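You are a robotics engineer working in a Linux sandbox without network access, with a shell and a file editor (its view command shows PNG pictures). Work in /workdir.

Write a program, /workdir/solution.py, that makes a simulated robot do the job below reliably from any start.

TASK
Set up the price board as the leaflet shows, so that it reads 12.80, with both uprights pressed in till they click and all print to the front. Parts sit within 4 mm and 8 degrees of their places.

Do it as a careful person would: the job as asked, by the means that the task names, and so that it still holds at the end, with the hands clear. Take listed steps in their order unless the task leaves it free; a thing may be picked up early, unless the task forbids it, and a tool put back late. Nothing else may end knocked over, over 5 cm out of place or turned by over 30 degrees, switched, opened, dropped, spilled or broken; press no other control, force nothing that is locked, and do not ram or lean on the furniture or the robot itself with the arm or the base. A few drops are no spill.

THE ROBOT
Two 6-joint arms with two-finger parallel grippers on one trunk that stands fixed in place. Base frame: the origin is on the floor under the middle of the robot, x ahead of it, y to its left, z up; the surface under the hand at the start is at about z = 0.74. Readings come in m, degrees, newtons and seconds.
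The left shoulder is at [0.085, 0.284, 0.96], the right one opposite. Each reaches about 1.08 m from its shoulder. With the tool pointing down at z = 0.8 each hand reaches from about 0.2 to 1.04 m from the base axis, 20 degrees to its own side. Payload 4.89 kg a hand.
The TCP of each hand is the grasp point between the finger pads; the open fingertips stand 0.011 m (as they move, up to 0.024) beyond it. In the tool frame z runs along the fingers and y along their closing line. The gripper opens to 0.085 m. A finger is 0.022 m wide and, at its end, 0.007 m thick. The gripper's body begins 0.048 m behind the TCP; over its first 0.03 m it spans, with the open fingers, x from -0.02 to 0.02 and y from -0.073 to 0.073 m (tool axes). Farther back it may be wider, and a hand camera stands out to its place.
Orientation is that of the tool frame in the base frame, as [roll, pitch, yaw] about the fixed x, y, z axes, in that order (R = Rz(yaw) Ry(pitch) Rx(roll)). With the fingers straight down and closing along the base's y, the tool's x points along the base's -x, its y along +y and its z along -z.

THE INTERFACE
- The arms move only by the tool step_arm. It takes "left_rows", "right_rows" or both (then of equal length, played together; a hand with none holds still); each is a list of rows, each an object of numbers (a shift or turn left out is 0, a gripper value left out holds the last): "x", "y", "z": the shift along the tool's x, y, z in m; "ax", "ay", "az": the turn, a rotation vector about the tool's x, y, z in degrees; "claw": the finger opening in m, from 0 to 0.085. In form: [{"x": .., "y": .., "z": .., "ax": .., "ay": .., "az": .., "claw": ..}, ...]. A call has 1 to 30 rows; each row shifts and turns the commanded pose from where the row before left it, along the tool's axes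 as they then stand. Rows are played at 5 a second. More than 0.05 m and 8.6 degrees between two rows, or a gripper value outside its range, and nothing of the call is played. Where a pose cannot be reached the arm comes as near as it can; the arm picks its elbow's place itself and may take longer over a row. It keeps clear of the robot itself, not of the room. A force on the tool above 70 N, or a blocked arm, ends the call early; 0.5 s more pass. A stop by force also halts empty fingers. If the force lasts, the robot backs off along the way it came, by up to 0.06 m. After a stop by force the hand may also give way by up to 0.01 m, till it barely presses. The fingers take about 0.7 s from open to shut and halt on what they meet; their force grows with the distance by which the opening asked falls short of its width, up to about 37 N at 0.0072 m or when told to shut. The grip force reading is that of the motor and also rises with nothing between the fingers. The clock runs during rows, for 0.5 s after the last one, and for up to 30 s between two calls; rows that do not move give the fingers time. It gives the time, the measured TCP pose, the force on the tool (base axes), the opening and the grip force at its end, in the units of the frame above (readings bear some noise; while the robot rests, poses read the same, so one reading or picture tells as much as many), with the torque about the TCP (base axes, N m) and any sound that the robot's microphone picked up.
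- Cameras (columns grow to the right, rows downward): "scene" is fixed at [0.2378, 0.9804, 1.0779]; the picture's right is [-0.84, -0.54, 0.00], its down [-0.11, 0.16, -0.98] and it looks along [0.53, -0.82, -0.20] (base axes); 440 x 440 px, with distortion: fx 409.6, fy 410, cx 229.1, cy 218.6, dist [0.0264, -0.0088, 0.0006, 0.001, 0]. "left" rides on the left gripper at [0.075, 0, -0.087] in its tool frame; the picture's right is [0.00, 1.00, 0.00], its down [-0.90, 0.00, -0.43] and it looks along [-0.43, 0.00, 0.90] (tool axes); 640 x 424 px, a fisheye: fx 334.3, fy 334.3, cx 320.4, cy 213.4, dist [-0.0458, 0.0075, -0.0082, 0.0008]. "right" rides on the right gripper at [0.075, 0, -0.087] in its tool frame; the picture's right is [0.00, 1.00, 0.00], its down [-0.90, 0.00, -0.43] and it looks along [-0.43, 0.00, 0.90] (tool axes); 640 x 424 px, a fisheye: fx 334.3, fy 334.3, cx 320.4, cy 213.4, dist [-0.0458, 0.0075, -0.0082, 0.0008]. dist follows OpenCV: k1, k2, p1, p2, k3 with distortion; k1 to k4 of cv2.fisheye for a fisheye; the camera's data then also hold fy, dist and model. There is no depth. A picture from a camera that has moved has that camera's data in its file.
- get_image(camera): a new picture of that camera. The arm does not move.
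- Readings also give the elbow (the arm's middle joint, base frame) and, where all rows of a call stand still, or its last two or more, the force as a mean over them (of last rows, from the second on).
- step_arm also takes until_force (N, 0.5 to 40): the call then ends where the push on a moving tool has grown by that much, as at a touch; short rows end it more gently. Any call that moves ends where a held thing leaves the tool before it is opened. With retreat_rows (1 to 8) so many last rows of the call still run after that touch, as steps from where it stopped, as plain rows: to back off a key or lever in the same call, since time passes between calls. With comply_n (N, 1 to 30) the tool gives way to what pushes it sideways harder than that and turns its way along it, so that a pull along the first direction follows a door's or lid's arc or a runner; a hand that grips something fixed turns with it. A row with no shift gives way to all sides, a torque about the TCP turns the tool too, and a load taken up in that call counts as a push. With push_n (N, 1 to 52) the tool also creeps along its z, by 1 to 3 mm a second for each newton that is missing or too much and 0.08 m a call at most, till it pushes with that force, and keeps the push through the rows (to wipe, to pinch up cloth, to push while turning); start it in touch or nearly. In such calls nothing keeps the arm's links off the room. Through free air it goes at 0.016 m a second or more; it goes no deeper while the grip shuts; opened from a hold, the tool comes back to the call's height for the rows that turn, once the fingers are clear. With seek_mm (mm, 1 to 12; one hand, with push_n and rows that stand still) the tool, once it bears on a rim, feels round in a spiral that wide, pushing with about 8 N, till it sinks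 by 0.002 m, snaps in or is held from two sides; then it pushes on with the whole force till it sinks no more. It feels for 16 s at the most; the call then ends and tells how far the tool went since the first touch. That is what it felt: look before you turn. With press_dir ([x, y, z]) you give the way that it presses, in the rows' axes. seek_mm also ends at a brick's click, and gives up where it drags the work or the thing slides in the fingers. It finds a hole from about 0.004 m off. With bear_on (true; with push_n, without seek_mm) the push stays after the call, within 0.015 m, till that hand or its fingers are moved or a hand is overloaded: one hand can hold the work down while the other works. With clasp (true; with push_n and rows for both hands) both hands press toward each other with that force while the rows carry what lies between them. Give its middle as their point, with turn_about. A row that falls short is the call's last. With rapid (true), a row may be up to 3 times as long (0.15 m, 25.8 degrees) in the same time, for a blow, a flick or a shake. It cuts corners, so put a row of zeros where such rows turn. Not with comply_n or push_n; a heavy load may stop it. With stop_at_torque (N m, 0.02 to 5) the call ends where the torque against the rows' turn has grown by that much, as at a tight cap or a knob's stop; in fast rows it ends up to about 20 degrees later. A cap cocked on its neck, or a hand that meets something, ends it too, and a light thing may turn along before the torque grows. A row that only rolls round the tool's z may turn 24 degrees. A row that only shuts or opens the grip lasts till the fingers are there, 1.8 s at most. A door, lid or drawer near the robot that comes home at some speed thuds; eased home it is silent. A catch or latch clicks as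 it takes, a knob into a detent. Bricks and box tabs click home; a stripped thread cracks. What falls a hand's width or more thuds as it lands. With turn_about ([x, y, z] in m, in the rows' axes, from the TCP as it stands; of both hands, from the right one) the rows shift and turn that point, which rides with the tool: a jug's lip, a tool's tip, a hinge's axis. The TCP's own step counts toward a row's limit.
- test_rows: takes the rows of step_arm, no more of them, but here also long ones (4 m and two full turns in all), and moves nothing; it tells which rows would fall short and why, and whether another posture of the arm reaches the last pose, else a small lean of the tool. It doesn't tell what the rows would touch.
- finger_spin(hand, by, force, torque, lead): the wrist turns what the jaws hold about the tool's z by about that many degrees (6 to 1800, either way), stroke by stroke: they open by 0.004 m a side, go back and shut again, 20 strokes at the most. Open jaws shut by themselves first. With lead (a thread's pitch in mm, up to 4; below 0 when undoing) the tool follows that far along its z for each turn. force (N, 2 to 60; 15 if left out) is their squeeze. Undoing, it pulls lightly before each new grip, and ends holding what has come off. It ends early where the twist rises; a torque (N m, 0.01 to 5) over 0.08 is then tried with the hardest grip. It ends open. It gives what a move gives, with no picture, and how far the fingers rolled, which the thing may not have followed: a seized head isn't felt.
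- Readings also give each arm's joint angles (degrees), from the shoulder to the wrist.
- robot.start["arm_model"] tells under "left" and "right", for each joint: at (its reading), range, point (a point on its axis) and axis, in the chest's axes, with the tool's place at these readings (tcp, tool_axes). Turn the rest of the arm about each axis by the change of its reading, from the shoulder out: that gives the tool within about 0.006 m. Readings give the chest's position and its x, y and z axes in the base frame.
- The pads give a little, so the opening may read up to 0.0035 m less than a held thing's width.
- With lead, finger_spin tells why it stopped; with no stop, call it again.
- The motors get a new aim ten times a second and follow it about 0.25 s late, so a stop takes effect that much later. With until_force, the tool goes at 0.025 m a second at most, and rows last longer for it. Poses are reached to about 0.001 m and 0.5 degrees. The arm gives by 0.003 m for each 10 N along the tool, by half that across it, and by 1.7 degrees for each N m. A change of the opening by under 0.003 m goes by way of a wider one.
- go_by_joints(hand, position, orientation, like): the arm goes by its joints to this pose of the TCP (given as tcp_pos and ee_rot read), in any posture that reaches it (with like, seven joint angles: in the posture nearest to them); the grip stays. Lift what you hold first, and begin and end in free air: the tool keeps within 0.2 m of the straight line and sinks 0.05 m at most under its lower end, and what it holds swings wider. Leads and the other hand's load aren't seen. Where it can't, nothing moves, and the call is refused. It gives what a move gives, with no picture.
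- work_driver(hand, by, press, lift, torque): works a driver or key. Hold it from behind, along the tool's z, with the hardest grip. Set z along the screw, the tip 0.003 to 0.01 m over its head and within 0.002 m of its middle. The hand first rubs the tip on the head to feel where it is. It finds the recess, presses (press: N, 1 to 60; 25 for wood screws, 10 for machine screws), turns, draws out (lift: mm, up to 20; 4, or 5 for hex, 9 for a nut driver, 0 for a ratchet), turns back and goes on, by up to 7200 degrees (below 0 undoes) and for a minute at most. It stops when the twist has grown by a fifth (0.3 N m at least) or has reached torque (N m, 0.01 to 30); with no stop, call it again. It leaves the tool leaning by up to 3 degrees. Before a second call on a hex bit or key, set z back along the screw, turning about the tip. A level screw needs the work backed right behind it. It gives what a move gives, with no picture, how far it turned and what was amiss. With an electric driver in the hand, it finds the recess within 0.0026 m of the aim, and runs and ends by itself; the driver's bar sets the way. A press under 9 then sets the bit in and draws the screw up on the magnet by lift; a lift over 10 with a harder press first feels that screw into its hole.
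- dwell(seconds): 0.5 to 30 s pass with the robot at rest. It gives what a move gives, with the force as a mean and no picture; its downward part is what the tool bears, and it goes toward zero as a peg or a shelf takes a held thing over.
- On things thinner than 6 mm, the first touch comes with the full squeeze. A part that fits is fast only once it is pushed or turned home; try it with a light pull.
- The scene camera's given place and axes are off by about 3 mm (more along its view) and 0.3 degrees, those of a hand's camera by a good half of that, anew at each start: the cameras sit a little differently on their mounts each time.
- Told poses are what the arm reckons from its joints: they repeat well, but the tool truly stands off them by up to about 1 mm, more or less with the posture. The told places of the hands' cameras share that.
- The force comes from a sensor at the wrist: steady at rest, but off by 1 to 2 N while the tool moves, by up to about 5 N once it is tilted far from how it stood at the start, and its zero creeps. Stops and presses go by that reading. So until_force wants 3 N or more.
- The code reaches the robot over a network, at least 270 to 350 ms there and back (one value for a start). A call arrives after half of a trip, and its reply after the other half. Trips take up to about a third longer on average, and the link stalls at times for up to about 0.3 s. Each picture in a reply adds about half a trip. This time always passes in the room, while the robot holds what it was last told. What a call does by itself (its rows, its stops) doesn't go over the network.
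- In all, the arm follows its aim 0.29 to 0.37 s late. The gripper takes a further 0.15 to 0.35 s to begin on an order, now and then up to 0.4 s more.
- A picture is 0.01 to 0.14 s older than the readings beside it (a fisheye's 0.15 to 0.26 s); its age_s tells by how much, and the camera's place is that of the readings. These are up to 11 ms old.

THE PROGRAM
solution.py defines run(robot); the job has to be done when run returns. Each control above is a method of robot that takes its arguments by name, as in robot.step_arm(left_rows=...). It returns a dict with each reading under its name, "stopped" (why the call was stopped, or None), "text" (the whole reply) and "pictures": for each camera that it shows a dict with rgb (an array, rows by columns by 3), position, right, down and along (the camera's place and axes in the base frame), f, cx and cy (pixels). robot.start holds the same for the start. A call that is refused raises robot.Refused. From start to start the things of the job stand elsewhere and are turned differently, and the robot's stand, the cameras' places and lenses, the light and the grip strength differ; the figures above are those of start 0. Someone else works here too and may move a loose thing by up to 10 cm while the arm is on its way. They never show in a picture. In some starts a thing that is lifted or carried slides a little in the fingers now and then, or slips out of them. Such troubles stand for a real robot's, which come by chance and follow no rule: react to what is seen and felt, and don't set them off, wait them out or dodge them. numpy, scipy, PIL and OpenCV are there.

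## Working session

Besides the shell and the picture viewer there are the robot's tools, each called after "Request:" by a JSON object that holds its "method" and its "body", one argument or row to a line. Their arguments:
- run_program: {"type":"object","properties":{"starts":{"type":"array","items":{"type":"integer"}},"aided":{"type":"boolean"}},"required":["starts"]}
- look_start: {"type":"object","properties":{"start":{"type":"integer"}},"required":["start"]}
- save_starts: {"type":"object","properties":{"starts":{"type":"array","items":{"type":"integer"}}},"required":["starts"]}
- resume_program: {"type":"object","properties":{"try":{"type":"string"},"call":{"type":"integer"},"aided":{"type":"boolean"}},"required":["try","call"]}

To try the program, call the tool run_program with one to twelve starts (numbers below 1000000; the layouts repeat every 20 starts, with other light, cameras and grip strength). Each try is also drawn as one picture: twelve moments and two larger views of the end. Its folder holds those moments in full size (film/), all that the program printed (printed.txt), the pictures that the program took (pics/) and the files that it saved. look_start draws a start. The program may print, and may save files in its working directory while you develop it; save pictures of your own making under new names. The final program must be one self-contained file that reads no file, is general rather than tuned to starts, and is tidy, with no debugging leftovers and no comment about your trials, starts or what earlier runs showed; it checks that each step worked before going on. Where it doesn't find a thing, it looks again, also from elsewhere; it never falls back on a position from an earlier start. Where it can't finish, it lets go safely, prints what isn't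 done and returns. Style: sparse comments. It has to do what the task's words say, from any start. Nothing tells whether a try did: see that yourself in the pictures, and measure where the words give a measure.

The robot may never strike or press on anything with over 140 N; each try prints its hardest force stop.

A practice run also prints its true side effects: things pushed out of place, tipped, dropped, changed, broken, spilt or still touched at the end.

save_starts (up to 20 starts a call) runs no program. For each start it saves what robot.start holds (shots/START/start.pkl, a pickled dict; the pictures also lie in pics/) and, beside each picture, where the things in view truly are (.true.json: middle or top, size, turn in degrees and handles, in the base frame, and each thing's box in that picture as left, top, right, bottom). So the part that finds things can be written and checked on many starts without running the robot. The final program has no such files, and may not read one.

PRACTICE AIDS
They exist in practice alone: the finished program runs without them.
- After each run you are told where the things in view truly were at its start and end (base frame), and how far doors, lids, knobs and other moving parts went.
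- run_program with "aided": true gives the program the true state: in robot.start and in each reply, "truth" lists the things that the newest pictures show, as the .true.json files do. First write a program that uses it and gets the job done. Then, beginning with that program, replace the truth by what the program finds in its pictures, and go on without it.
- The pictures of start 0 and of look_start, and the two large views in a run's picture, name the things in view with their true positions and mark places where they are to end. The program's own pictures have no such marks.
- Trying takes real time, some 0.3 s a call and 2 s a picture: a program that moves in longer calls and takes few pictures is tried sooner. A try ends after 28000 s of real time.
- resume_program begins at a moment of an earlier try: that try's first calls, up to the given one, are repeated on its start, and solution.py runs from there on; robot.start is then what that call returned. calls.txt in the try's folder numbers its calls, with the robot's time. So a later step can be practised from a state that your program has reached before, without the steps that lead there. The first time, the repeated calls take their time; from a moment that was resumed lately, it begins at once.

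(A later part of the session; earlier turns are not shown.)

Request:
{"method": "resume_program", "body": {
  "try": "027_start28",
  "call": 360
}}

```text
start 28: the program ran to its end; ended at 859 s after 22 calls; force stops 0; side effects: none; picture: runs/028_start28/film.png
truly, at the start (base frame, m): price board base middle [0.802, 0.097, 0.764], turned -82.0 degrees; figure one tile middle [0.684, 0.337, 0.783], turned -98.0 degrees; figure two tile middle [0.782, 0.39, 0.783], turned -98.0 degrees; figure eight tile middle [0.702, 0.467, 0.783], turned -98.0 degrees; figure zero tile middle [0.791, 0.455, 0.783], turned -98.0 degrees; unit tile middle [0.862, 0.313, 0.783], turned -98.0 degrees; name panel middle [0.83, -0.225, 0.785], turned -90.0 degrees; offer panel middle [0.755, -0.225, 0.768], turned -90.0 degrees; top rail middle [0.692, -0.225, 0.759], turned -90.0 degrees; star flash middle [0.871, 0.378, 0.795], turned -98.0 degrees; grooved upright middle [0.907, -0.175, 0.85], turned -90.0 degrees; grooved upright middle [0.907, -0.275, 0.85], turned -90.0 degrees; figure seven tile middle [0.693, 0.402, 0.783], turned -98.0 degrees; figure four tile middle [0.773, 0.325, 0.783], turned -98.0 degrees; figure rack middle [0.802, 0.387, 0.752], turned -98.0 degrees
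truly, at the end (base frame, m): price board base middle [0.745, 0.097, 0.764], turned -88.0 degrees; figure one tile middle [0.702, 0.194, 0.789], turned -88.0 degrees; figure two tile middle [0.703, 0.148, 0.789], turned -88.0 degrees; figure eight tile middle [0.705, 0.093, 0.789], turned -88.0 degrees; figure zero tile middle [0.706, 0.046, 0.789], turned -88.0 degrees; unit tile middle [0.707, -0.002, 0.789], turned -88.0 degrees; name panel middle [0.779, 0.099, 0.861], turned -88.0 degrees; offer panel middle [0.724, -0.23, 0.75], turned -90.0 degrees; top rail middle [0.692, -0.225, 0.759], turned -90.0 degrees; star flash middle [0.87, 0.378, 0.795], turned -98.0 degrees; grooved upright middle [0.783, -0.014, 0.856], turned -89.0 degrees; grooved upright middle [0.777, 0.21, 0.856], turned -88.0 degrees; frame rack middle [0.8, -0.225, 0.757], turned -90.0 degrees; figure seven tile middle [0.692, 0.402, 0.783], turned -98.0 degrees; figure four tile middle [0.772, 0.325, 0.783], turned -98.0 degrees; figure rack middle [0.801, 0.387, 0.752], turned -98.0 degrees
ne
push [724.1 -256.3 775.7] [723.6 -258.7 775.6] [-0.4 6.3 9.7] None
push [724.2 -263.5 775.8] [723.8 -265.9 775.6] [-0.8 6.8 9.6] None
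 858   pin #4 of 1.00/105 region 2.46 2.20 [ 722.7 -230.3  750.9]
 858   found [ 722.7 -230.3  750.9] up [-0.0, -1.0, 0.01] 16s
 858 cpu 17
```

```bash
cd /workdir; grep -v '^ *$' runs/028_start28/printed.txt | cut -c1-200
```

```text
offer panel [ 702.8 -229.9  750.8]
move [  2.5 -90.   -0. ] right [ 722.8 -229.9  776.7] [ 0.  0. -1.]
over [722.4 -230.5 811.5] [722.8 -229.9 811.7] [0.3 0.3 -0.6] None
touch [722.9 -229.9 775.6] [722.8 -229.9 775.6] [-0.1 0.1 1.1] stopped in row 12 (right hand): the force on the tool changed by as much as was asked; the commanded pose now lies on the row's line, as 
slide [723.4 -237.6 775.8] [723.0 -237.1 775.6] [0.3 0.0 -0.6] None
slide [723.1 -244.3 775.9] [723.2 -244.3 775.6] [0.1 0.5 -0.7] None
push [724.2 -249.5 775.7] [723.4 -251.5 775.6] [-0.3 6.1 9.7] None
push [724.1 -256.3 775.7] [723.6 -258.7 775.6] [-0.4 6.3 9.7] None
push [724.2 -263.5 775.8] [723.8 -265.9 775.6] [-0.8 6.8 9.6] None
 858   pin #4 of 1.00/105 region 2.46 2.20 [ 722.7 -230.3  750.9]
 858   found [ 722.7 -230.3  750.9] up [-0.0, -1.0, 0.01] 16s
 858 cpu 17
```

```bash
cd /workdir; for d in runs/0*_start*; do [ -f $d/printed.txt ] && grep -B3 NUDGE $d/printed.txt | grep found | awk -v d=$d '{k=int($4/8) int($5/8); if(k!=l) print d, $0; l=k}' | sed -E 's/ +/ /g' | cut -c1-120; done; echo; for d in runs/0{16,17,18,24,25,26,27}_start*; do grep -h 'close False' $d/printed.txt | sed -E 's/ +/ /g' | cut -c1-130 | sed "s|^|${d#runs/} |"; done | head -40
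```

```text
runs/018_start24 770 found [ 770.4 -239.1 748.8] up [-0.0, 0.99, -0.17] 7s
runs/025_start166 1446 found [744.4 -11.9 756.9] up [-0.0, 1.0, -0.05] 16s
runs/027_start28 800 found [ 722.8 -229.9 750.7] up [-0.0, 1.0, -0.0] 20s
runs/027_start29 774 found [ 657.6 -268.2 751.5] up [0.0, 1.0, 0.0] 20s
runs/027_start31 2699 found [714.8 -58.8 785.7] up [0.87, -0.02, 0.49] 55s
runs/027_start45 2114 found [844.1 184.4 743.3] up [0.01, -1.0, 0.03] 20s
runs/027_start52 773 found [ 650.3 -336.5 759.2] up [-0.0, 0.88, 0.47] 51s

017_start23  590 close False left w 20.0/4.0 c y d [0.3 0.0 -1.0] [-48.0 0.0 76.2] world [0.1 -0.3 -0.9] off 
024_start31  563 close False right w 26.4/4.0 c y d [0.3 0.0 -1.0] [-25.9 0.0 67.8] world [0.1 0.6 -0.8] off 
024_start31  654 close False right w 25.7/4.0 c y d [0.3 0.0 -1.0] [-25.9 0.0 67.8] world [0.1 0.6 -0.8] off 
024_start31  731 close False right w 25.9/4.0 c y d [0.3 0.0 -1.0] [-25.9 0.0 67.8] world [0.1 0.6 -0.8] off 
024_start31  808 close False right w 26.4/4.0 c y d [0.3 0.0 -1.0] [-25.9 0.0 67.8] world [0.1 0.6 -0.8] off 
024_start31  932 close False right w 25.9/4.0 c y d [0.3 0.0 -1.0] [-25.9 0.0 67.8] world [0.1 0.6 -0.8] off 
024_start31 1007 close False right w 26.4/4.0 c y d [0.3 0.0 -1.0] [-25.9 0.0 67.8] world [0.1 0.6 -0.8] off 
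024_start31 1083 close False right w 25.9/4.0 c y d [0.3 0.0 -1.0] [-25.9 0.0 67.8] world [0.1 0.6 -0.8] off 
024_start31 1159 close False right w 25.7/4.0 c y d [0.3 0.0 -1.0] [-25.9 0.0 67.8] world [0.1 0.6 -0.8] off 
024_start31 1231 close False right w 25.7/4.0 c y d [0.3 0.0 -1.0] [-25.9 0.0 67.8] world [0.1 0.6 -0.8] off 
027_start31 1428 close False right w 85.2/69.0 feels c x d [0.0 1.0 -0.3] [0.0 -17.9 52.3] world [-0.2 -0.0 -1.0] off 
027_start31 1884 close False left w 85.2/69.0 feels c x d [0.0 1.0 0.0] [0.0 -15.7 56.0] world [-0.2 -0.1 -1.0] off 
027_start45 1529 close False right w 70.1/48.0 feels c x d [0.0 0.9 -0.5] [0.0 -23.0 46.4] world [0.0 0.5 -0.9] off 
027_start45 1596 close False right w 70.4/48.0 feels c x d [0.0 0.9 -0.5] [0.0 -23.0 46.4] world [0.0 0.5 -0.9] off 
027_start45 1671 close False right w 84.8/69.0 feels c z d [0.0 1.0 0.0] [0.0 -15.7 56.0] world [0.0 -0.0 -1.0] off 
027_start45 1899 close False right w 70.1/48.0 feels c x d [0.0 0.7 -0.7] [0.0 -21.5 52.5] world [-0.1 0.7 -0.7] off 
027_start45 1979 close False right w 70.1/48.0 feels c x d [0.0 0.7 -0.7] [0.0 -21.5 52.5] world [-0.1 0.7 -0.7] off 
```

```bash
cd /workdir && wc -l src/*.py && cat src/k_run.py
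```

```text
    86 src/a_geom.py
   274 src/b_shapes.py
   195 src/c_vision.py
   103 src/d_search.py
   260 src/d_wide.py
   188 src/e_robot.py
   287 src/f_table.py
   154 src/g_base.py
   116 src/h_find.py
   341 src/i_hold.py
   342 src/j_fit.py
    39 src/k_run.py
  2385 total


# ---------------------------------------------------------------- the job

def place_base(table, fitter):
    mover = BaseMover(table)
    for _ in range(14):
        if mover.in_place():
            return
        if mover.rail_in_the_way():
            fitter.clear_rail()
        else:
            mover.step()
    raise Trouble('the base could not be turned to the front')


def run(robot):
    table = Table(Rig(robot))
    fitter = Fitter(table)
    undone = ['all parts']
    try:
        table.survey()
        place_base(table, fitter)
        fitter.learn_prints(table.figure_rack, table.rig.left)
        fitter.learn_prints(table.frame_rack, table.rig.right)
        jobs = fitter.fittings()
        for i, job in enumerate(jobs):
            undone = [job.part.name for job in jobs[i:]]
            fitter.fit_part(job)
        undone = []
        undone = [part.name for part in fitter.misplaced(jobs)]
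    except Exception as trouble:
        print('Stopped:', trouble)
    if table.edge is not None:
        try:
            fitter.let_go()
        except Exception as trouble:
            print('The hands are not clear:', trouble)
    print('Not in place: ' + ', '.join(undone) if undone else 'The price board is set up.')
```

```bash
cd /workdir && cat src/i_hold.py
```

```text
# ---------------------------------------------------------------- taking parts up and passing them between the hands

STANDOFF = 65
HANDOVER_COST = 4


@dataclasses.dataclass
class Grip:
    """The tool's pose in a part's frame. `feels`: the fingertips end at the far face and feel for what is under it."""
    pose: np.ndarray
    width: float
    cost: float
    feels: bool


@functools.lru_cache(None)
def grips(shape):
    """All the ways to pinch one of the shape's boxes."""
    found, axes = [], np.eye(3)
    pad = np.array(lattice(np.linspace(-10, 10, 11), np.linspace(-35, -1, 18))) * MM
    for box, (a, u, v), side, tilt in lattice(shape.boxes, itertools.permutations(range(3)), (1, -1), (0, -15, 15, -30, 30, -48, 48)):
        size, middle = box[1] - box[0], box.mean(0)
        if size[a] > 0.076:
            continue
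        along = side * axes[v] * np.cos(tilt * DEG) + axes[u] * np.sin(tilt * DEG)
        frame = np.c_[np.cross(axes[a], along), axes[a], along]
        points, corner = pad @ frame[:, ::2].T, 0.011 * abs(np.sin(tilt * DEG))
        depths = {0.031 + corner / 2, 0.024, 0.018, 0.011, min(size[v] - 0.5 * MM, 0.018)}
        for depth, offset in lattice(sorted(depths), np.array((0, -12, 12, -24, 24, -45, 45, -80, 80)) * MM):
            tip = side * axes[v] * (depth - corner - size[v] / 2)
            inside = np.abs(tip + points)[:, v] < size[v] / 2
            if abs(offset) > max(size[u] / 2 - 0.006, 0) or not inside.any():
                continue
            tip[u] = offset - points[inside, u].mean()
            touch = np.all(np.abs(tip + points) <= size / 2, axis=1)
            pose = shift(*middle + tip - along * tip_depth(size[a]))
            pose[:3, :3] = frame
            if touch.any() and points[touch].dot(along).max() > -0.02 \
                    and gripper_shape(size[a] + 0.006).nearest(apply(inv(pose), shape.skin)) > 0.002:
                lever = np.linalg.norm(middle + tip + points[touch].mean(0) - shape.middle)
                cost = size[a] / 0.03 + lever / 0.025 + (lever / 0.07) ** 2 + 3 * (1 - np.sqrt(touch.mean())) + abs(tilt) / 90
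                found += [Grip(pose @ turn(z=flip), size[a], cost, abs(depth - size[v]) < 0.002) for flip in (0, 180)]
    if shape is STAR:
        spins = [at(z=56) @ turn(y=k * 360 / 14) @ at(z=-56) for k in (-2, -1, 1, 2)]
        found += [dataclasses.replace(grip, pose=spin @ grip.pose) for grip in found for spin in spins
                  if grip.width > 0.06 and abs(grip.pose[1, 2]) > 0.6]
    return found


def strain(hand, tools):
    """How awkward these poses of the tool are for this arm: least when it points down, its camera outward or back."""
    x, z = tools[..., :3, 0], tools[..., :3, 2]
    return 3 * (1 + z[..., 2]) + 2 * np.maximum(hand.side * z[..., 1], 0) + 2 * np.maximum(-z[..., 0], 0) \
        + 0.8 * np.abs(z[..., 1]) + 0.3 * (1 + x[..., 0]) ** 2 - 0.1 * hand.side * x[..., 1]


def compatible(first, second):
    """Whether two hands can hold a part with these grips, and come and go."""
    shapes = [gripper_shape(min(grip.width + 0.014, OPEN)) for grip in (first, second)]
    return all(gap(first.pose @ at(z=-a), shapes[0], second.pose @ at(z=-b), shapes[1]) > 0.003
               for a, b in ((0, 0), (0, 20), (20, 0), (0, 45), (45, 0)))


class Handler:
    def __init__(self, table, finder):
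        self.table, self.rig, self.finder = table, table.rig, finder

    def holder(self, part):
        return part.carrier if part.carrier in self.rig.hands else None

    def hold_on(self, part):
        return Grip(inv(part.offset), part.carrier.holds, 0, False)

    def after_slip(self, part):
        """The part's place is unknown, and the hands go up."""
        part.lose()
        for hand in self.rig.hands:
            hand.holds = 0.0
        self.rig.move({hand: [at(z=50) @ hand.aim] for hand in self.rig.hands})

    def opening(self, hand, part, grip, pose):
        """The finger opening with which the hand can get to this grip and lift the part; None if it can't."""
        tool = pose @ grip.pose @ at(z=-1.5 * grip.feels)
        path = [tool, tool @ at(z=-STANDOFF), tool, at(z=45) @ tool]
        for width in np.minimum(grip.width + np.array((0.022, 0.012, 0.007)), OPEN):
            if self.table.passable(hand, path, 0.0015, width=width, but=[part], arms=False):
                return width
        return None

    def likely_grips(self, part, pose):
        """The (hand, grip) pairs that are in reach and seem free if the part lies at this pose."""
        table, options = self.table, np.array(grips(part.shape))
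        tools = pose @ np.array([grip.pose for grip in options])
        reached = np.array([hand.reaches(tools) & (tools[:, 2, 2] < -0.3) for hand in self.rig.hands])
        solids = [solid for solid in table.solids(but=[part]) if gap(pose, part.shape, *solid) < FAR]
        for width in {grip.width for grip in options}:
            some = reached.any(0) & [grip.width == width for grip in options]
            corners = np.vstack([lattice(*box.T) for box in gripper_shape(min(width + 0.007, OPEN)).boxes])
            points = carry(tools[some] @ at(z=-1.5), corners)
            rooms = [points[..., 2] - table.z] + [shape.distance(apply(inv(T), points)) for T, shape in solids]
            reached[:, some] &= np.min(rooms, axis=(0, 2)) > 0.001
        return [(hand, grip) for hand, good in zip(self.rig.hands, reached) for grip in options[good]]

    def choices(self, part, merit):
        """(hand, grip, opening) to take the part with, the best first; `merit(hand, grip)` gives (cost, check) for its use."""
        options = []
        for hand, grip in self.likely_grips(part, part.pose):
            tool = part.pose @ grip.pose
            cost = grip.cost + strain(hand, tool) + 4 * max(hand.side * (self.table.middle()[1] - tool[1, 3]), 0)
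            cost += sum(3 * np.all(np.less(apart(tool, miss), (0.03, 20))) for miss in part.misses)
            extra, check = merit(hand, grip)
            options.append((cost + HANDOVER_COST, hand, grip, None))
            if extra < HANDOVER_COST:
                options.append((cost + extra, hand, grip, check))
        for _, hand, grip, check in sorted(options, key=lambda option: option[0]):
            opening = self.opening(hand, part, grip, part.pose)
            if opening and (check is None or check()):
                yield hand, grip, opening

    def slides(self, part):
        """Clear shifts of a lying part: first the short ones after which it can be gripped, then the longest."""
        table, shape, options = self.table, part.shape, []
        solids, middle = table.solids(but=[part]), apply(part.pose, shape.middle)

        def clear(move):
            pose = shift(*move) @ at(z=1.5) @ part.pose
            return table.holds(middle + move - (0.06, 0, 0)) and all(gap(pose, shape, *solid) > 0 for solid in solids)

        for bearing in yaw_of(table.base.pose) + np.arange(0, 360, 22.5):
            moves = list(itertools.takewhile(clear, np.outer(np.arange(0.015, 0.17, 0.015), turn(z=bearing)[:3, 0])))
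            for move in moves[::-3]:
                pose, length = shift(*move) @ part.pose, np.linalg.norm(move)
                likely = self.likely_grips(part, pose)
                tried = [likely[i] for i in table.rng.permutation(len(likely))[:8]]
                free = sum(bool(self.opening(hand, part, grip, pose)) for hand, grip in tried)
                worth = np.log(1 + min(free * len(likely) / len(tried), 40)) + 3 - 8 * length if free else 8 * length
                options.append((worth - 40 * max(middle[0] + move[0] - 0.9, 0) + 0.3 * table.rng.random(), move))
        return [move for _, move in sorted(options, key=lambda option: -option[0])]

    def presses(self, part, move):
        """(hand, tool pose) pairs that put the shut fingertips on the part's top: at its middle, then nearer its leading end."""
        table, shape = self.table, part.shape
        way, middle = move / np.linalg.norm(move), apply(part.pose, shape.middle)
        lead = ((apply(part.pose, shape.skin) - middle) @ way).max() - 0.014
        hands = sorted(self.rig.hands, key=lambda hand: hand.side * (table.middle()[1] - middle[1]))
        tips = np.array(lattice((-0.011, 0.011), (-0.007, 0.007), [tip_depth(0)]))
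        for ahead in (0, lead)[:1 + (lead > 0.01)]:
            column = middle + ahead * way + np.outer(np.arange(0.06, -0.06, -MM), UP)
            for top in column[shape.distance(apply(inv(part.pose), column)) < 0][:1]:
                for lean, hand, bearing, roll in lattice((0, 20, 35, 48), hands, (0, -40, 40, -80, 80), (0, 180, 90, -90)):
                    tool = turn(y=-lean, z=bearing) @ DOWN @ turn(z=roll)
                    corners = apply(tool, tips)
                    yield hand, shift(*top - corners[corners[:, 2] < corners[:, 2].min() + MM].mean(0)) @ tool

    def nudge(self, part):
        """Slides a part that can't be gripped where it lies, with the shut fingertips pressed on its top."""
        table, rig = self.table, self.rig
        for move, hand, tool in ((move, *press) for move in self.slides(part)[:8] for press in self.presses(part, move)):
            path = [at(z=3) @ tool, at(z=35) @ tool, at(z=3) @ tool, shift(*move) @ at(z=3) @ tool, shift(*move) @ at(z=35) @ tool]
            if table.passable(hand, path, 0.0015, width=0.0, but=[part], arms=False):
                hand.claw = 0.0
                if table.visit(hand, path[1]):
                    break
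        else:
            raise Trouble(f'the {part.name} lies where it cannot be gripped')
        if rig.go(hand, at(z=-8) @ tool, step=0.004, until_force=6):
            rig.go(hand, shift(*move) @ hand.aim, step=0.006)
        rig.go(hand, at(z=35) @ hand.aim)
        part.lose()

    def close_on(self, hand, part, grip):
        """From the standoff: goes in and grips. Backs off again and tells False if that fails."""
        rig, opening = self.rig, hand.claw
        tool = part.pose @ grip.pose
        rig.go(hand, tool @ at(z=5 - STANDOFF) @ hand.lag(), settle=1)
        growth = (tip_depth(grip.width) - tip_depth(opening)) / MM
        goal = tool @ at(z=(growth + 4) * grip.feels)
        touched = rig.go(hand, goal @ hand.lag(), step=0.005, until_force=7)
        if not touched or (inv(tool) @ hand.pose)[2, 3] > -0.004:
            if grip.feels or touched:
                rig.go(hand, hand.aim @ at(z=-growth - 0.2), settle=1)
            rig.grip(hand, 0.0)
            if abs(hand.width - grip.width) < max(0.0025, 0.1 * grip.width) and hand.width > 0.0015:
                return True
            rig.grip(hand, opening)
        rig.go(hand, hand.aim @ at(z=-STANDOFF), step=0.02)
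        return False

    def take(self, part, merit, prepare=None):
        """One try at taking the part from where it stands or lies."""
        table, rig = self.table, self.rig
        planned, source = part.pose, part.carrier or part
        for hand, grip, opening in itertools.islice(self.choices(part, merit), 6):
            if part.fallen or not (prepare and prepare(hand, grip)):
                table.park(rig.other(hand))
            hand.claw = opening
            if table.visit(hand, planned @ grip.pose @ at(z=-STANDOFF)):
                break
        else:
            return self.nudge(part)
        if not table.confirm(source, [rig.look(hand)]) and not part.fallen:
            table.locate(source, hand)
        if apart(planned, part.pose)[0] > 0.008:
            return
        if apart(hand.aim, part.pose @ grip.pose)[0] > 0.08:
            table.travel(hand, part.pose @ grip.pose @ at(z=-STANDOFF), opening)
        if self.close_on(hand, part, grip):
            part.carrier, part.offset, hand.holds = hand, inv(grip.pose), hand.width
            for _ in range(4):
                if rig.go(hand, at(z=42) @ hand.aim, step=0.012) or table.room(hand, hand.aim, arms=False) > 0.004:
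                    break
        else:
            part.misses.append(part.pose @ grip.pose)
            part.lose()

    def release(self, part, carrier):
        hand = part.carrier
        part.pass_to(carrier)
        claw, hand.holds = min(hand.holds + 0.014, OPEN), 0.0
        self.rig.grip(hand, claw)
        self.rig.go(hand, hand.aim @ at(z=-STANDOFF), step=0.015)

    def lay(self, part, pose):
        """Lowers the held part at this pose till it touches, and lets go."""
        hand = part.carrier
        self.table.travel(hand, at(z=50) @ pose @ inv(part.offset))
        self.rig.go(hand, at(z=-60) @ hand.aim, step=0.005, until_force=6)
        self.release(part, None)

    def measure_part(self, part, views, poses=(), others=(), trust=1.1):
        """Fits the part from these poses, or as held and perhaps slid, with the other things' bodies.
        Stores the poses and gives the views if it was made out."""
        play, pivot, results = (2,) * 6, np.eye(4), []
        if self.holder(part):
            play, pivot = (3, 1, 3, 0.7, 3, 0.7), inv(part.offset)
            probes = [Probe(view, self.table.solids(but=[part])) for view in views]
            poses = [part.pose, slide_search(probes, part)]
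        for pose in poses:
            bodies = {thing: copy.copy(body) for thing, body in dict(others).items()}
            bodies[part] = Body(part.shape, pose, play, pivot, reach=6)
            fitted = self.table.measure(views, bodies)
            results.append((part.credit(bodies[part], fitted) * (1 if results else trust), bodies, fitted))
        credit, bodies, fitted = max(results, key=lambda result: result[0])
        if not credit or any(body.match < 0.42 for body in bodies.values()):
            return None
        for thing, body in bodies.items():
            thing.pose = body.pose
        return fitted

    def meet(self, part, visits):
        """Holds the part out and brings the other hand near it. A visit is (cost, pose in the part's frame, opening).
        Returns the index of the one that was made."""
        table, rig, giver = self.table, self.rig, part.carrier
        taker, held = rig.other(giver), inv(part.offset)
        costs, poses, openings = map(np.array, zip(*visits))
        index = table.rng.integers(len(visits), size=100000)
        spots = table.rng.uniform((-0.1, -0.25, 0.12), (0.22, 0.25, 0.45), (len(index), 3))
        places = random_turns(len(index), table.rng)
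        places[:, :3, 3] = table.middle() + spots
        places = places @ shift(*-part.shape.middle)
        gives, takes = places @ held, places @ poses[index]
        costs = costs[index] + strain(giver, gives) + strain(taker, takes) + np.abs(spots - (0.14, 0, 0)) @ (4, 3, 6)
        order = np.argsort(np.where(giver.reaches(gives) & taker.reaches(takes), costs, np.inf))
        table.park(taker)
        for k in order[:600]:
            if table.passable(giver, [gives[k], gives[k] @ at(z=-STANDOFF)], 0.03):
                with giver.supposing(gives[k]):
                    path, taker.claw = [takes[k], takes[k] @ at(z=-STANDOFF)], openings[index[k]]
                    way = table.passable(taker, path, 0.002, width=taker.claw, but=[part]) and table.route(taker, path[1])
                if way and table.drive(giver, table.route(giver, gives[k])) and table.drive(taker, way):
                    return index[k]
                table.park(taker)
        raise Trouble(f'the hands cannot meet with the {part.name}')

    def sight_held(self, part):
        """Measures the part that is held out, with both cameras."""
        views = self.measure_part(part, [self.rig.look(hand) for hand in self.rig.hands])
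        if views and part.sightings is not None:
            part.sightings += [(view, part.pose) for view in views]

    def recognise(self, part):
        """Settles which way a part is turned if its sightings tell. Else gives the turnings to be looked at."""
        if part.sightings is None:
            return []
        ways = turnings(part.shape)
        scores = [[likeness(mark, view, pose @ way) for mark in part.marks for view, pose in part.sightings] for way in ways]
        best = np.array([max((s for s in row if s is not None), default=-1) for row in scores])
        if best.max() > max(0.62 - 0.01 * len(part.sightings), np.sort(best)[-2] + 0.15):
            part.offset, part.sightings = part.offset @ ways[best.argmax()], None
            return []
        known = np.array([sum(s is not None for s in row) for row in scores]) - 5 * np.maximum(best, 0)
        return [way for way, share in zip(ways, known) if share < known.min() + 0.5 or share == 0]

    def inspect(self, part):
        """Shows the held part to the other hand's camera till it is known which way it is turned."""
        table, viewer, held = self.table, self.rig.other(part.carrier), self.hold_on(part)
        for lap in range(5):
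            ways = self.recognise(part)
            if not ways:
                return
            visits = []
            for way, mark, lean, bearing in lattice(ways, part.marks, (20, 45), np.arange(0, 360, 45) + 20 * lap):
                points, normal = apply(way, mark.points[::7]), way[:3, :3] @ mark.normal
                frame = shift(*points.mean(0)) @ twist(np.r_[0, 0, 0, Rotation.align_vectors([-normal], [UP])[0].as_rotvec()])
                camera = frame @ turn(z=bearing) @ turn(x=lean) @ shift(z=-0.15)
                hidden = gripper_shape(held.width).hides(apply(inv(held.pose), camera[:3, 3]), apply(inv(held.pose), points))
                if hidden.mean() < 0.35:
                    visits += [(lean / 30 + 4 * hidden.mean() + 2 * table.rng.random() * bool(lap),
                                camera @ turn(z=roll) @ inv(viewer.mount), OPEN) for roll in (0, 90, 180, 270)]
            self.meet(part, visits)
            self.sight_held(part)
        if self.recognise(part):
            raise Trouble(f'it cannot be seen which way the {part.name} is turned')

    def hand_over(self, part, merit):
        """Passes the part to the other hand: into a grip that serves, else into one from which that can be had."""
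        rig, giver, held = self.rig, part.carrier, self.hold_on(part)
        taker = rig.other(giver)

        def serving(hand):
            options = sorted(((*merit(hand, grip), grip) for grip in grips(part.shape)), key=lambda o: o[0] + o[2].cost)
            return ((cost + grip.cost, grip) for cost, check, grip in options if cost < HANDOVER_COST and check())

        offers = list(itertools.islice(((cost, grip) for cost, grip in serving(taker) if compatible(held, grip)), 16))
        if not offers:
            goals = [grip for _, grip in itertools.islice(serving(giver), 8)]
            offers = ((grip.cost, grip) for grip in sorted(grips(part.shape), key=lambda grip: grip.cost)
                      if compatible(held, grip) and any(compatible(grip, goal) for goal in goals))
            offers = list(itertools.islice(offers, 30))
        grip = offers[self.meet(part, [(cost, grip.pose, min(grip.width + 0.016, OPEN)) for cost, grip in offers])][1]
        planned = part.pose
        self.sight_held(part)
        if apart(planned, part.pose)[0] > 0.003 and not compatible(self.hold_on(part), grip):
            return
        if self.close_on(taker, part, grip):
            claw, giver.holds = min(giver.holds + 0.012, OPEN), 0.0
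            part.carrier, part.offset, taker.holds = taker, inv(grip.pose), taker.width
            rig.grip(giver, claw)
            rig.go(giver, giver.aim @ at(z=-STANDOFF), step=0.015)
```

```bash
cd /workdir && cat src/j_fit.py
```

```text
# ---------------------------------------------------------------- fitting the parts

PRICE = '1280'
SEAT = 16
UPRIGHT_TOP = SEAT + 200
HOVER = 12


@dataclasses.dataclass
class Fitting:
    """Where a part goes (mm, in the base's frame), and from where that is watched: (bearing, rise, distance)."""
    part: Thing
    seat: tuple
    mouth: float
    eyes: list
    clicks: bool = False
    clicked: bool = False
    stuck: bool = False
    hand: Hand = None

    @property
    def depth(self):
        return self.mouth - self.seat[2]

    def high(self, grip):
        """The height over the seat at which the part is clear of it, however far it has slid in this grip."""
        return self.depth + 15 + max(sag(grip.pose, np.eye(4), self.part.shape) / MM, 30)


class Fitter:
    def __init__(self, table):
        self.table, self.rig = table, table.rig
        self.finder = Finder(table)
        self.handler = Handler(table, self.finder)

    def learn_prints(self, rack, hand):
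        """Notes the print of the plates in a rack."""
        table = self.table
        for bearing, aim in lattice((0, 15, -15), (-0.02, 0.12)):
            view = table.overlook(hand, apply(rack.pose, (0, aim, 0.04)), (bearing,), 0.2)
            if view is None or not table.confirm(rack, [view]):
                table.locate(rack, hand)
                continue
            for part in [part for part in table.on(rack) if not part.marks]:
                width, thickness, height = part.shape.size / MM
                low = 30 if part is table.star else 16 * (rack is table.figure_rack)
                points = face_points((0, -thickness / 2, (low + height) / 2), (width - 6, 0, height - low - 6))
                points = points[part.shape.distance(points) < MM]
                seen = view.clear(apply(part.pose, points), table.solids(but=[part]))
                if seen.mean() > 0.8:
                    part.marks = [Mark(points[seen], np.array([0, -1, 0]), shades(view, apply(part.pose, points[seen])))]
            if all(part.marks for part in table.on(rack)):
                return
        raise Trouble(f'the {rack.name} could not be seen from near')

    def read_tiles(self):
        """The tiles by their figures."""
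        tiles = self.table.tiles
        lines = [np.vstack([np.linspace(a, b, 30) for stroke in strokes for a, b in zip(stroke, stroke[1:])])
                 for strokes in STROKES.values()]
        scores = np.array([[np.corrcoef(np.exp(-cdist(mark.points[:, ::2] / MM, line).min(1) ** 2 / 12), -mark.shades[:, 1])[0, 1]
                            for mark in (tile.marks[0] for tile in tiles)] for line in lines])
        order = linear_sum_assignment(-scores)[1]
        if scores[range(len(lines)), order].min() < 0.5:
            raise Trouble('the figures could not be read')
        for figure, i in zip(STROKES, order):
            tiles[i].name = f'tile {figure}'
        return {figure: tiles[i] for figure, i in zip(STROKES, order)}

    def fittings(self):
        """The leaflet's steps, in their order."""
        table, tiles = self.table, self.read_tiles()
        low, side = [(25, 25, 230), (40, 30, 230), (10, 20, 250)], [(75, 25, 265), (90, 28, 280), (60, 25, 300)]
        front, near = [(12, 15, 270), (25, 20, 270), (0, 25, 270)], [(20, 22, 230), (35, 25, 230), (5, 25, 250)]
        row = zip([tiles[figure] for figure in PRICE] + [table.unit], SLOTS)
        return [Fitting(tile, (x, STRIP_Y, SEAT), STRIP_TOP, low) for tile, x in row][::-1] \
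            + [Fitting(upright, (x, SOCKET_Y, SEAT), SOCKET_TOP, side, clicks=True)
               for upright, x in zip(table.uprights, (SOCKET_X, -SOCKET_X))] \
            + [Fitting(part, (0, SOCKET_Y, z), UPRIGHT_TOP, front)
               for part, z in ((table.name_panel, 84), (table.offer_panel, 158), (table.rail, UPRIGHT_TOP - 16))] \
            + [Fitting(table.star, (0, SOCKET_Y, UPRIGHT_TOP - 10), UPRIGHT_TOP + 6, near)]

    def seat(self, job):
        return self.table.base.pose @ at(*job.seat)

    def twin(self, job, hand, grip):
        """The part's turn about its height, if it has no front, that makes this grip easiest at the seat."""
        ways = [turn()] + [turn(z=180)] * (job.part.shape in MARKS)
        return min(ways, key=lambda way: strain(hand, self.seat(job) @ way @ grip.pose))

    def merit(self, job, hand, grip, need=0.002):
        """The cost of fitting the part with this grip, and a function that checks that it can be done."""
        if job.part.sightings is not None or grip.width > 2 * job.part.shape.size.min():
            return np.inf, None
        tool = self.seat(job) @ self.twin(job, hand, grip) @ grip.pose
        path = [tool, tool @ at(z=-STANDOFF), tool, at(z=job.high(grip)) @ tool]
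        return strain(hand, tool), lambda: self.table.passable(hand, path, need, width=grip.width + 0.014, but=[job.part], arms=False)

    def serves(self, job, hand, grip):
        cost, check = self.merit(job, hand, grip, -0.001)
        return cost < HANDOVER_COST + 1 and check()

    def eye_pose(self, hand, target, bearing, rise, distance):
        """The tool pose for a look at the target from the board's front, this far round to the hand's own side."""
        bearing = yaw_of(self.table.base.pose) - FACING - bearing * hand.side
        eye = target + turn(y=rise, z=bearing)[:3, :3] @ (-distance * MM, 0, 0)
        return self.rig.viewpoint(hand, eye, target + 0.03 * UP, bearing)

    def watch(self, job, hand, grip=None, choice=0):
        """Brings the other hand's camera to where it sees the part go in, out of the way of a hand with this grip."""
        table, observer = self.table, self.rig.other(hand)
        target = apply(table.base.pose, np.multiply((*job.seat[:2], job.mouth), MM))
        tools = [self.seat(job) @ at(z=z) @ self.twin(job, hand, grip) @ grip.pose
                 for z in ((job.depth + HOVER, job.high(grip), 0) if grip else ())]
        eyes = job.eyes[choice % len(job.eyes):] + job.eyes[:choice % len(job.eyes)]
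        for eye in eyes + lattice((50, 75, 100, 0), (25, 40), (280, 340)):
            goal = self.eye_pose(observer, target, *eye)
            sightline = np.array([(goal @ observer.mount)[:3, 3], target])
            clear = observer.reaches(goal) and not any(
                gripper_shape(grip.width).hides(*np.split(apply(inv(tool), sightline), 2))[0] for tool in tools[:1])
            for tool in tools:
                with hand.supposing(tool):
                    clear = clear and table.room(observer, goal, OPEN) > 0.012
            if clear and apart(goal, observer.aim)[0] < 0.01:
                return True
            observer.claw = OPEN
            if clear and table.visit(observer, goal):
                return True
        return False

    def sight(self, job, trust=1.1):
        """Measures the part and what it goes into with both cameras. Tells whether all of them were made out."""
        others = {self.table.base: self.table.steady_base()}
        views = [self.rig.look(hand) for hand in self.rig.hands]
        return bool(self.handler.measure_part(job.part, views, [job.part.pose, self.seat(job)], others, trust))

    def offset(self, job):
        """The part's bottom corners from the seat's: the greatest way aside, and the heights of its two ends, in mm."""
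        half = job.part.shape.size[0] / 2
        ends = np.array([(-half, 0, 0), (half, 0, 0)])
        off = (apply(inv(self.seat(job)) @ job.part.pose, ends) - ends) / MM
        return np.linalg.norm(off[:, :2], axis=1).max(), off[:, 2]

    def engaged(self, job, slack=1.0):
        aside, heights = self.offset(job)
        return aside < 6 * slack and heights.max() < job.depth - 4 and apart(self.seat(job), job.part.pose)[1] < 10 * slack

    def bring(self, job, height, force):
        """Moves the held part to this height over its seat. Tells whether something stopped it."""
        hand = job.part.carrier
        goal = self.seat(job) @ at(z=height) @ inv(job.part.offset) @ hand.lag()
        return self.rig.go(hand, goal, step=0.005, spin=2, until_force=force)

    def line_up(self, job, attempt):
        """Carries the held part to just over its seat. Tells whether it is seen there."""
        table, rig, handler, part = self.table, self.rig, self.handler, job.part
        hand = part.carrier
        part.offset = part.offset @ self.twin(job, hand, handler.hold_on(part))
        table.travel(hand, self.seat(job) @ at(z=job.high(handler.hold_on(part))) @ inv(part.offset))
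        if not self.watch(job, hand, handler.hold_on(part), attempt):
            raise Trouble('its place cannot be watched')
        if not self.sight(job):
            handler.sight_held(part)
            if not table.confirm(table.base, [rig.look(rig.other(hand))]):
                table.locate(table.base, rig.other(hand))
            return False
        for _ in range(3 * self.serves(job, hand, handler.hold_on(part))):
            if self.bring(job, job.depth + HOVER, 8):
                rig.go(hand, at(z=20) @ hand.aim)
            if not self.sight(job):
                return False
            aside, heights = self.offset(job)
            if aside < 2 and np.abs(heights - job.depth - HOVER).max() < 4:
                return True
        return False

    def insert(self, job):
        """Lets the part in from just over its seat, and lets go. It stays in the hand if it doesn't enter."""
        rig, hand = self.rig, job.part.carrier
        rig.clicked = False
        stopped = self.bring(job, job.depth + 4, 8)
        for depth in (11, 32)[:1 + (job.depth > 50)]:
            stopped = stopped or self.bring(job, job.depth - depth, 10)
            if not (self.sight(job, 1.4) and self.engaged(job) or rig.clicked):
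                rig.go(hand, at(z=depth + 25) @ hand.aim, step=0.01)
                return
        if stopped:
            rig.go(hand, at(z=-self.offset(job)[1].max() - 5) @ hand.aim, step=0.003, until_force=12)
        else:
            self.bring(job, -5, 10)
        if job.clicks and not rig.clicked:
            rig.go(hand, at(z=-12) @ hand.aim, step=0.003, until_force=20)
        job.clicked, job.stuck, job.hand = job.clicks and rig.clicked, False, hand
        rig.go(hand, at(z=max(hand.force[2], 0) * 0.3) @ hand.aim, settle=1)
        self.handler.release(job.part, self.table.base)

    def press(self, job, hand):
        """Presses on the part's top with the shut fingers, at its higher end."""
        table, rig, part = self.table, self.rig, job.part
        heights = self.offset(job)[1]
        x = np.clip((heights[1] - heights[0]) * 30, -70, 70) * (part.shape.size[0] > 0.2)
        top = apply(part.pose, (x * MM, 0, part.shape.bounds[1, 2]))
        tools = [shift(*top) @ turn(z=yaw_of(table.base.pose) + yaw) @ DOWN @ shift(z=-tip_depth(0)) for yaw in (0, 180, 90, -90)]
        table.park(rig.other(hand))
        for tool in sorted(tools, key=lambda tool: apart(tool, hand.aim)[1]):
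            if table.passable(hand, [at(z=z) @ tool for z in (-heights.max(), 30)], 0.001, width=0.0, but=[part]):
                table.travel(hand, at(z=30) @ tool, 0.0)
                rig.clicked = False
                rig.go(hand, at(z=-heights.max() - 12) @ tool, step=0.003, until_force=25 if job.clicks else 14)
                job.clicked |= job.clicks and rig.clicked
                rig.go(hand, at(z=50) @ tool)
                rig.grip(hand, 0.02)
                return

    def finish(self, job):
        """Looks at the part that was let go, and presses it home if need be. Tells whether it sits."""
        part, hand = job.part, job.hand or self.rig.right
        part.pass_to(self.table.base)
        for presses in range(4):
            seen = not presses and self.sight(job) or any(self.watch(job, hand, None, k) and self.sight(job) for k in range(2))
            if not seen or not self.engaged(job):
                job.stuck = part.fallen
                part.lose()
                return False
            height = self.offset(job)[1].max()
            if job.clicked or height < (3.5 if presses else 2.8) and (presses or not job.clicks):
                return True
            if presses < 3:
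                self.press(job, hand)
        job.stuck = True
        return False

    def join(self, job):
        """An upright or the rail sits without play, and helps from now on to measure the board."""
        if job.part.shape in (UPRIGHT, RAIL):
            job.part.pose = self.seat(job)
            self.table.frame.append(job.part)

    def fit_part(self, job):
        handler, part = self.handler, job.part
        merit, problems, attempts = functools.partial(self.merit, job), ['it did not go in'], itertools.count()
        self.finder.remember(part)
        for _ in range(50):
            hand = handler.holder(part)
            try:
                if part.lost:
                    self.finder.seek(part, [self.seat(job) @ at(z=z) for z in np.arange(0, job.depth, 15)])
                    handler.recognise(part)
                elif not hand and part.sightings is None and self.engaged(job, 2) and not job.stuck:
                    if self.finish(job):
                        return self.join(job)
                elif not hand:
                    handler.take(part, merit, lambda hand, grip: self.serves(job, hand, grip) and self.watch(job, hand, grip))
                elif part.sightings is not None:
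                    handler.inspect(part)
                elif not self.serves(job, hand, handler.hold_on(part)):
                    handler.hand_over(part, merit)
                elif self.line_up(job, next(attempts)):
                    self.insert(job)
            except Dropped:
                handler.after_slip(part)
            except Trouble as trouble:
                problems.append(trouble)
                if len(problems) > 5:
                    break
                if part.fallen and not handler.holder(part):
                    part.lose()
        raise Trouble(f'the {part.name} is not fitted: {problems[-1]}')

    def clear_rail(self):
        """Lays the top rail on the frame rack, out of the base's way."""
        table, handler, rail = self.table, self.handler, self.table.rail
        home = table.frame_rack.pose @ at(*RAIL_HOME) @ shift(*RAIL.middle)

        def place():
            swing = turn(z=wrap(yaw_of(home) - yaw_of(rail.pose), 180))
            return shift(*home[:3, 3]) @ swing @ shift(*-apply(rail.pose, RAIL.middle)) @ rail.pose

        def merit(hand, grip):
            tool = place() @ grip.pose
            return 0, lambda: table.passable(hand, [at(z=z) @ tool for z in (3, 50)], 0.001, width=0.04, but=[rail], arms=False)

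        self.finder.remember(rail)
        for _ in range(12):
            try:
                if rail.lost:
                    self.finder.seek(rail)
                elif not handler.holder(rail):
                    handler.take(rail, merit)
                else:
                    handler.lay(rail, place())
                    return self.finder.seek(rail) if rail.fallen else table.locate(rail, self.rig.right)
            except Dropped:
                handler.after_slip(rail)
        raise Trouble('the top rail could not be moved out of the way')

    def misplaced(self, jobs):
        """Looks at the whole board from the front. Gives the parts that are not seen in their places."""
        table, rig = self.table, self.rig
        target = apply(table.base.pose, (0, 0, 0.14))
        for hand in rig.hands:
            table.park(hand)
        for hand in rig.hands:
            goals = (self.eye_pose(hand, target, *eye) for eye in lattice((30, 45, 60), (20, 35), (360, 300)))
            hand.claw = OPEN
            any(table.drive(hand, table.route(hand, goal)) for goal in goals)
        bodies = {job.part: Body(job.part.shape, job.part.pose, (1.5,) * 6, reach=4) for job in jobs if job.part.prints()}
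        board = bodies[table.base] = table.steady_base()
        views = table.measure([rig.look(hand) for hand in rig.hands], bodies)
        table.base.pose = board.pose

        def sits(job):
            if job.part in table.frame:
                return board.match > 0.42
            pose = bodies[job.part].pose
            shown = max(likeness(mark, view, pose) or 0 for mark in job.part.prints() for view in views)
            return shown > 0.4 and np.all(np.less(apart(pose, self.seat(job)), (0.004, 8)))

        return [job.part for job in jobs if not sits(job)]

    def put_down(self, part):
        """Lays the held part on the table near the board."""
        table = self.table
        for x, yaw in lattice((0.18, 0.12, 0.24, -0.12), (0, 90, -90, 180)):
            pose = shift(*table.middle() + (x, 0, 0)) @ turn(z=yaw) @ DOWN @ part.offset
            try:
                return self.handler.lay(part, shift(z=table.z - apply(pose, part.shape.skin)[:, 2].min()) @ pose)
            except Dropped:
                return self.handler.after_slip(part)
            except Trouble:
                continue
        self.rig.go(part.carrier, shift(z=table.z - part.carrier.aim[2, 3]) @ part.carrier.aim, step=0.005, until_force=6)
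        self.handler.release(part, None)

    def let_go(self):
        """Puts down whatever is still held, and takes the hands away."""
        for hand in self.rig.hands:
            for part in self.table.on(hand):
                self.put_down(part)
        self.table.arrange({hand: self.table.parking(hand) for hand in self.rig.hands})
```

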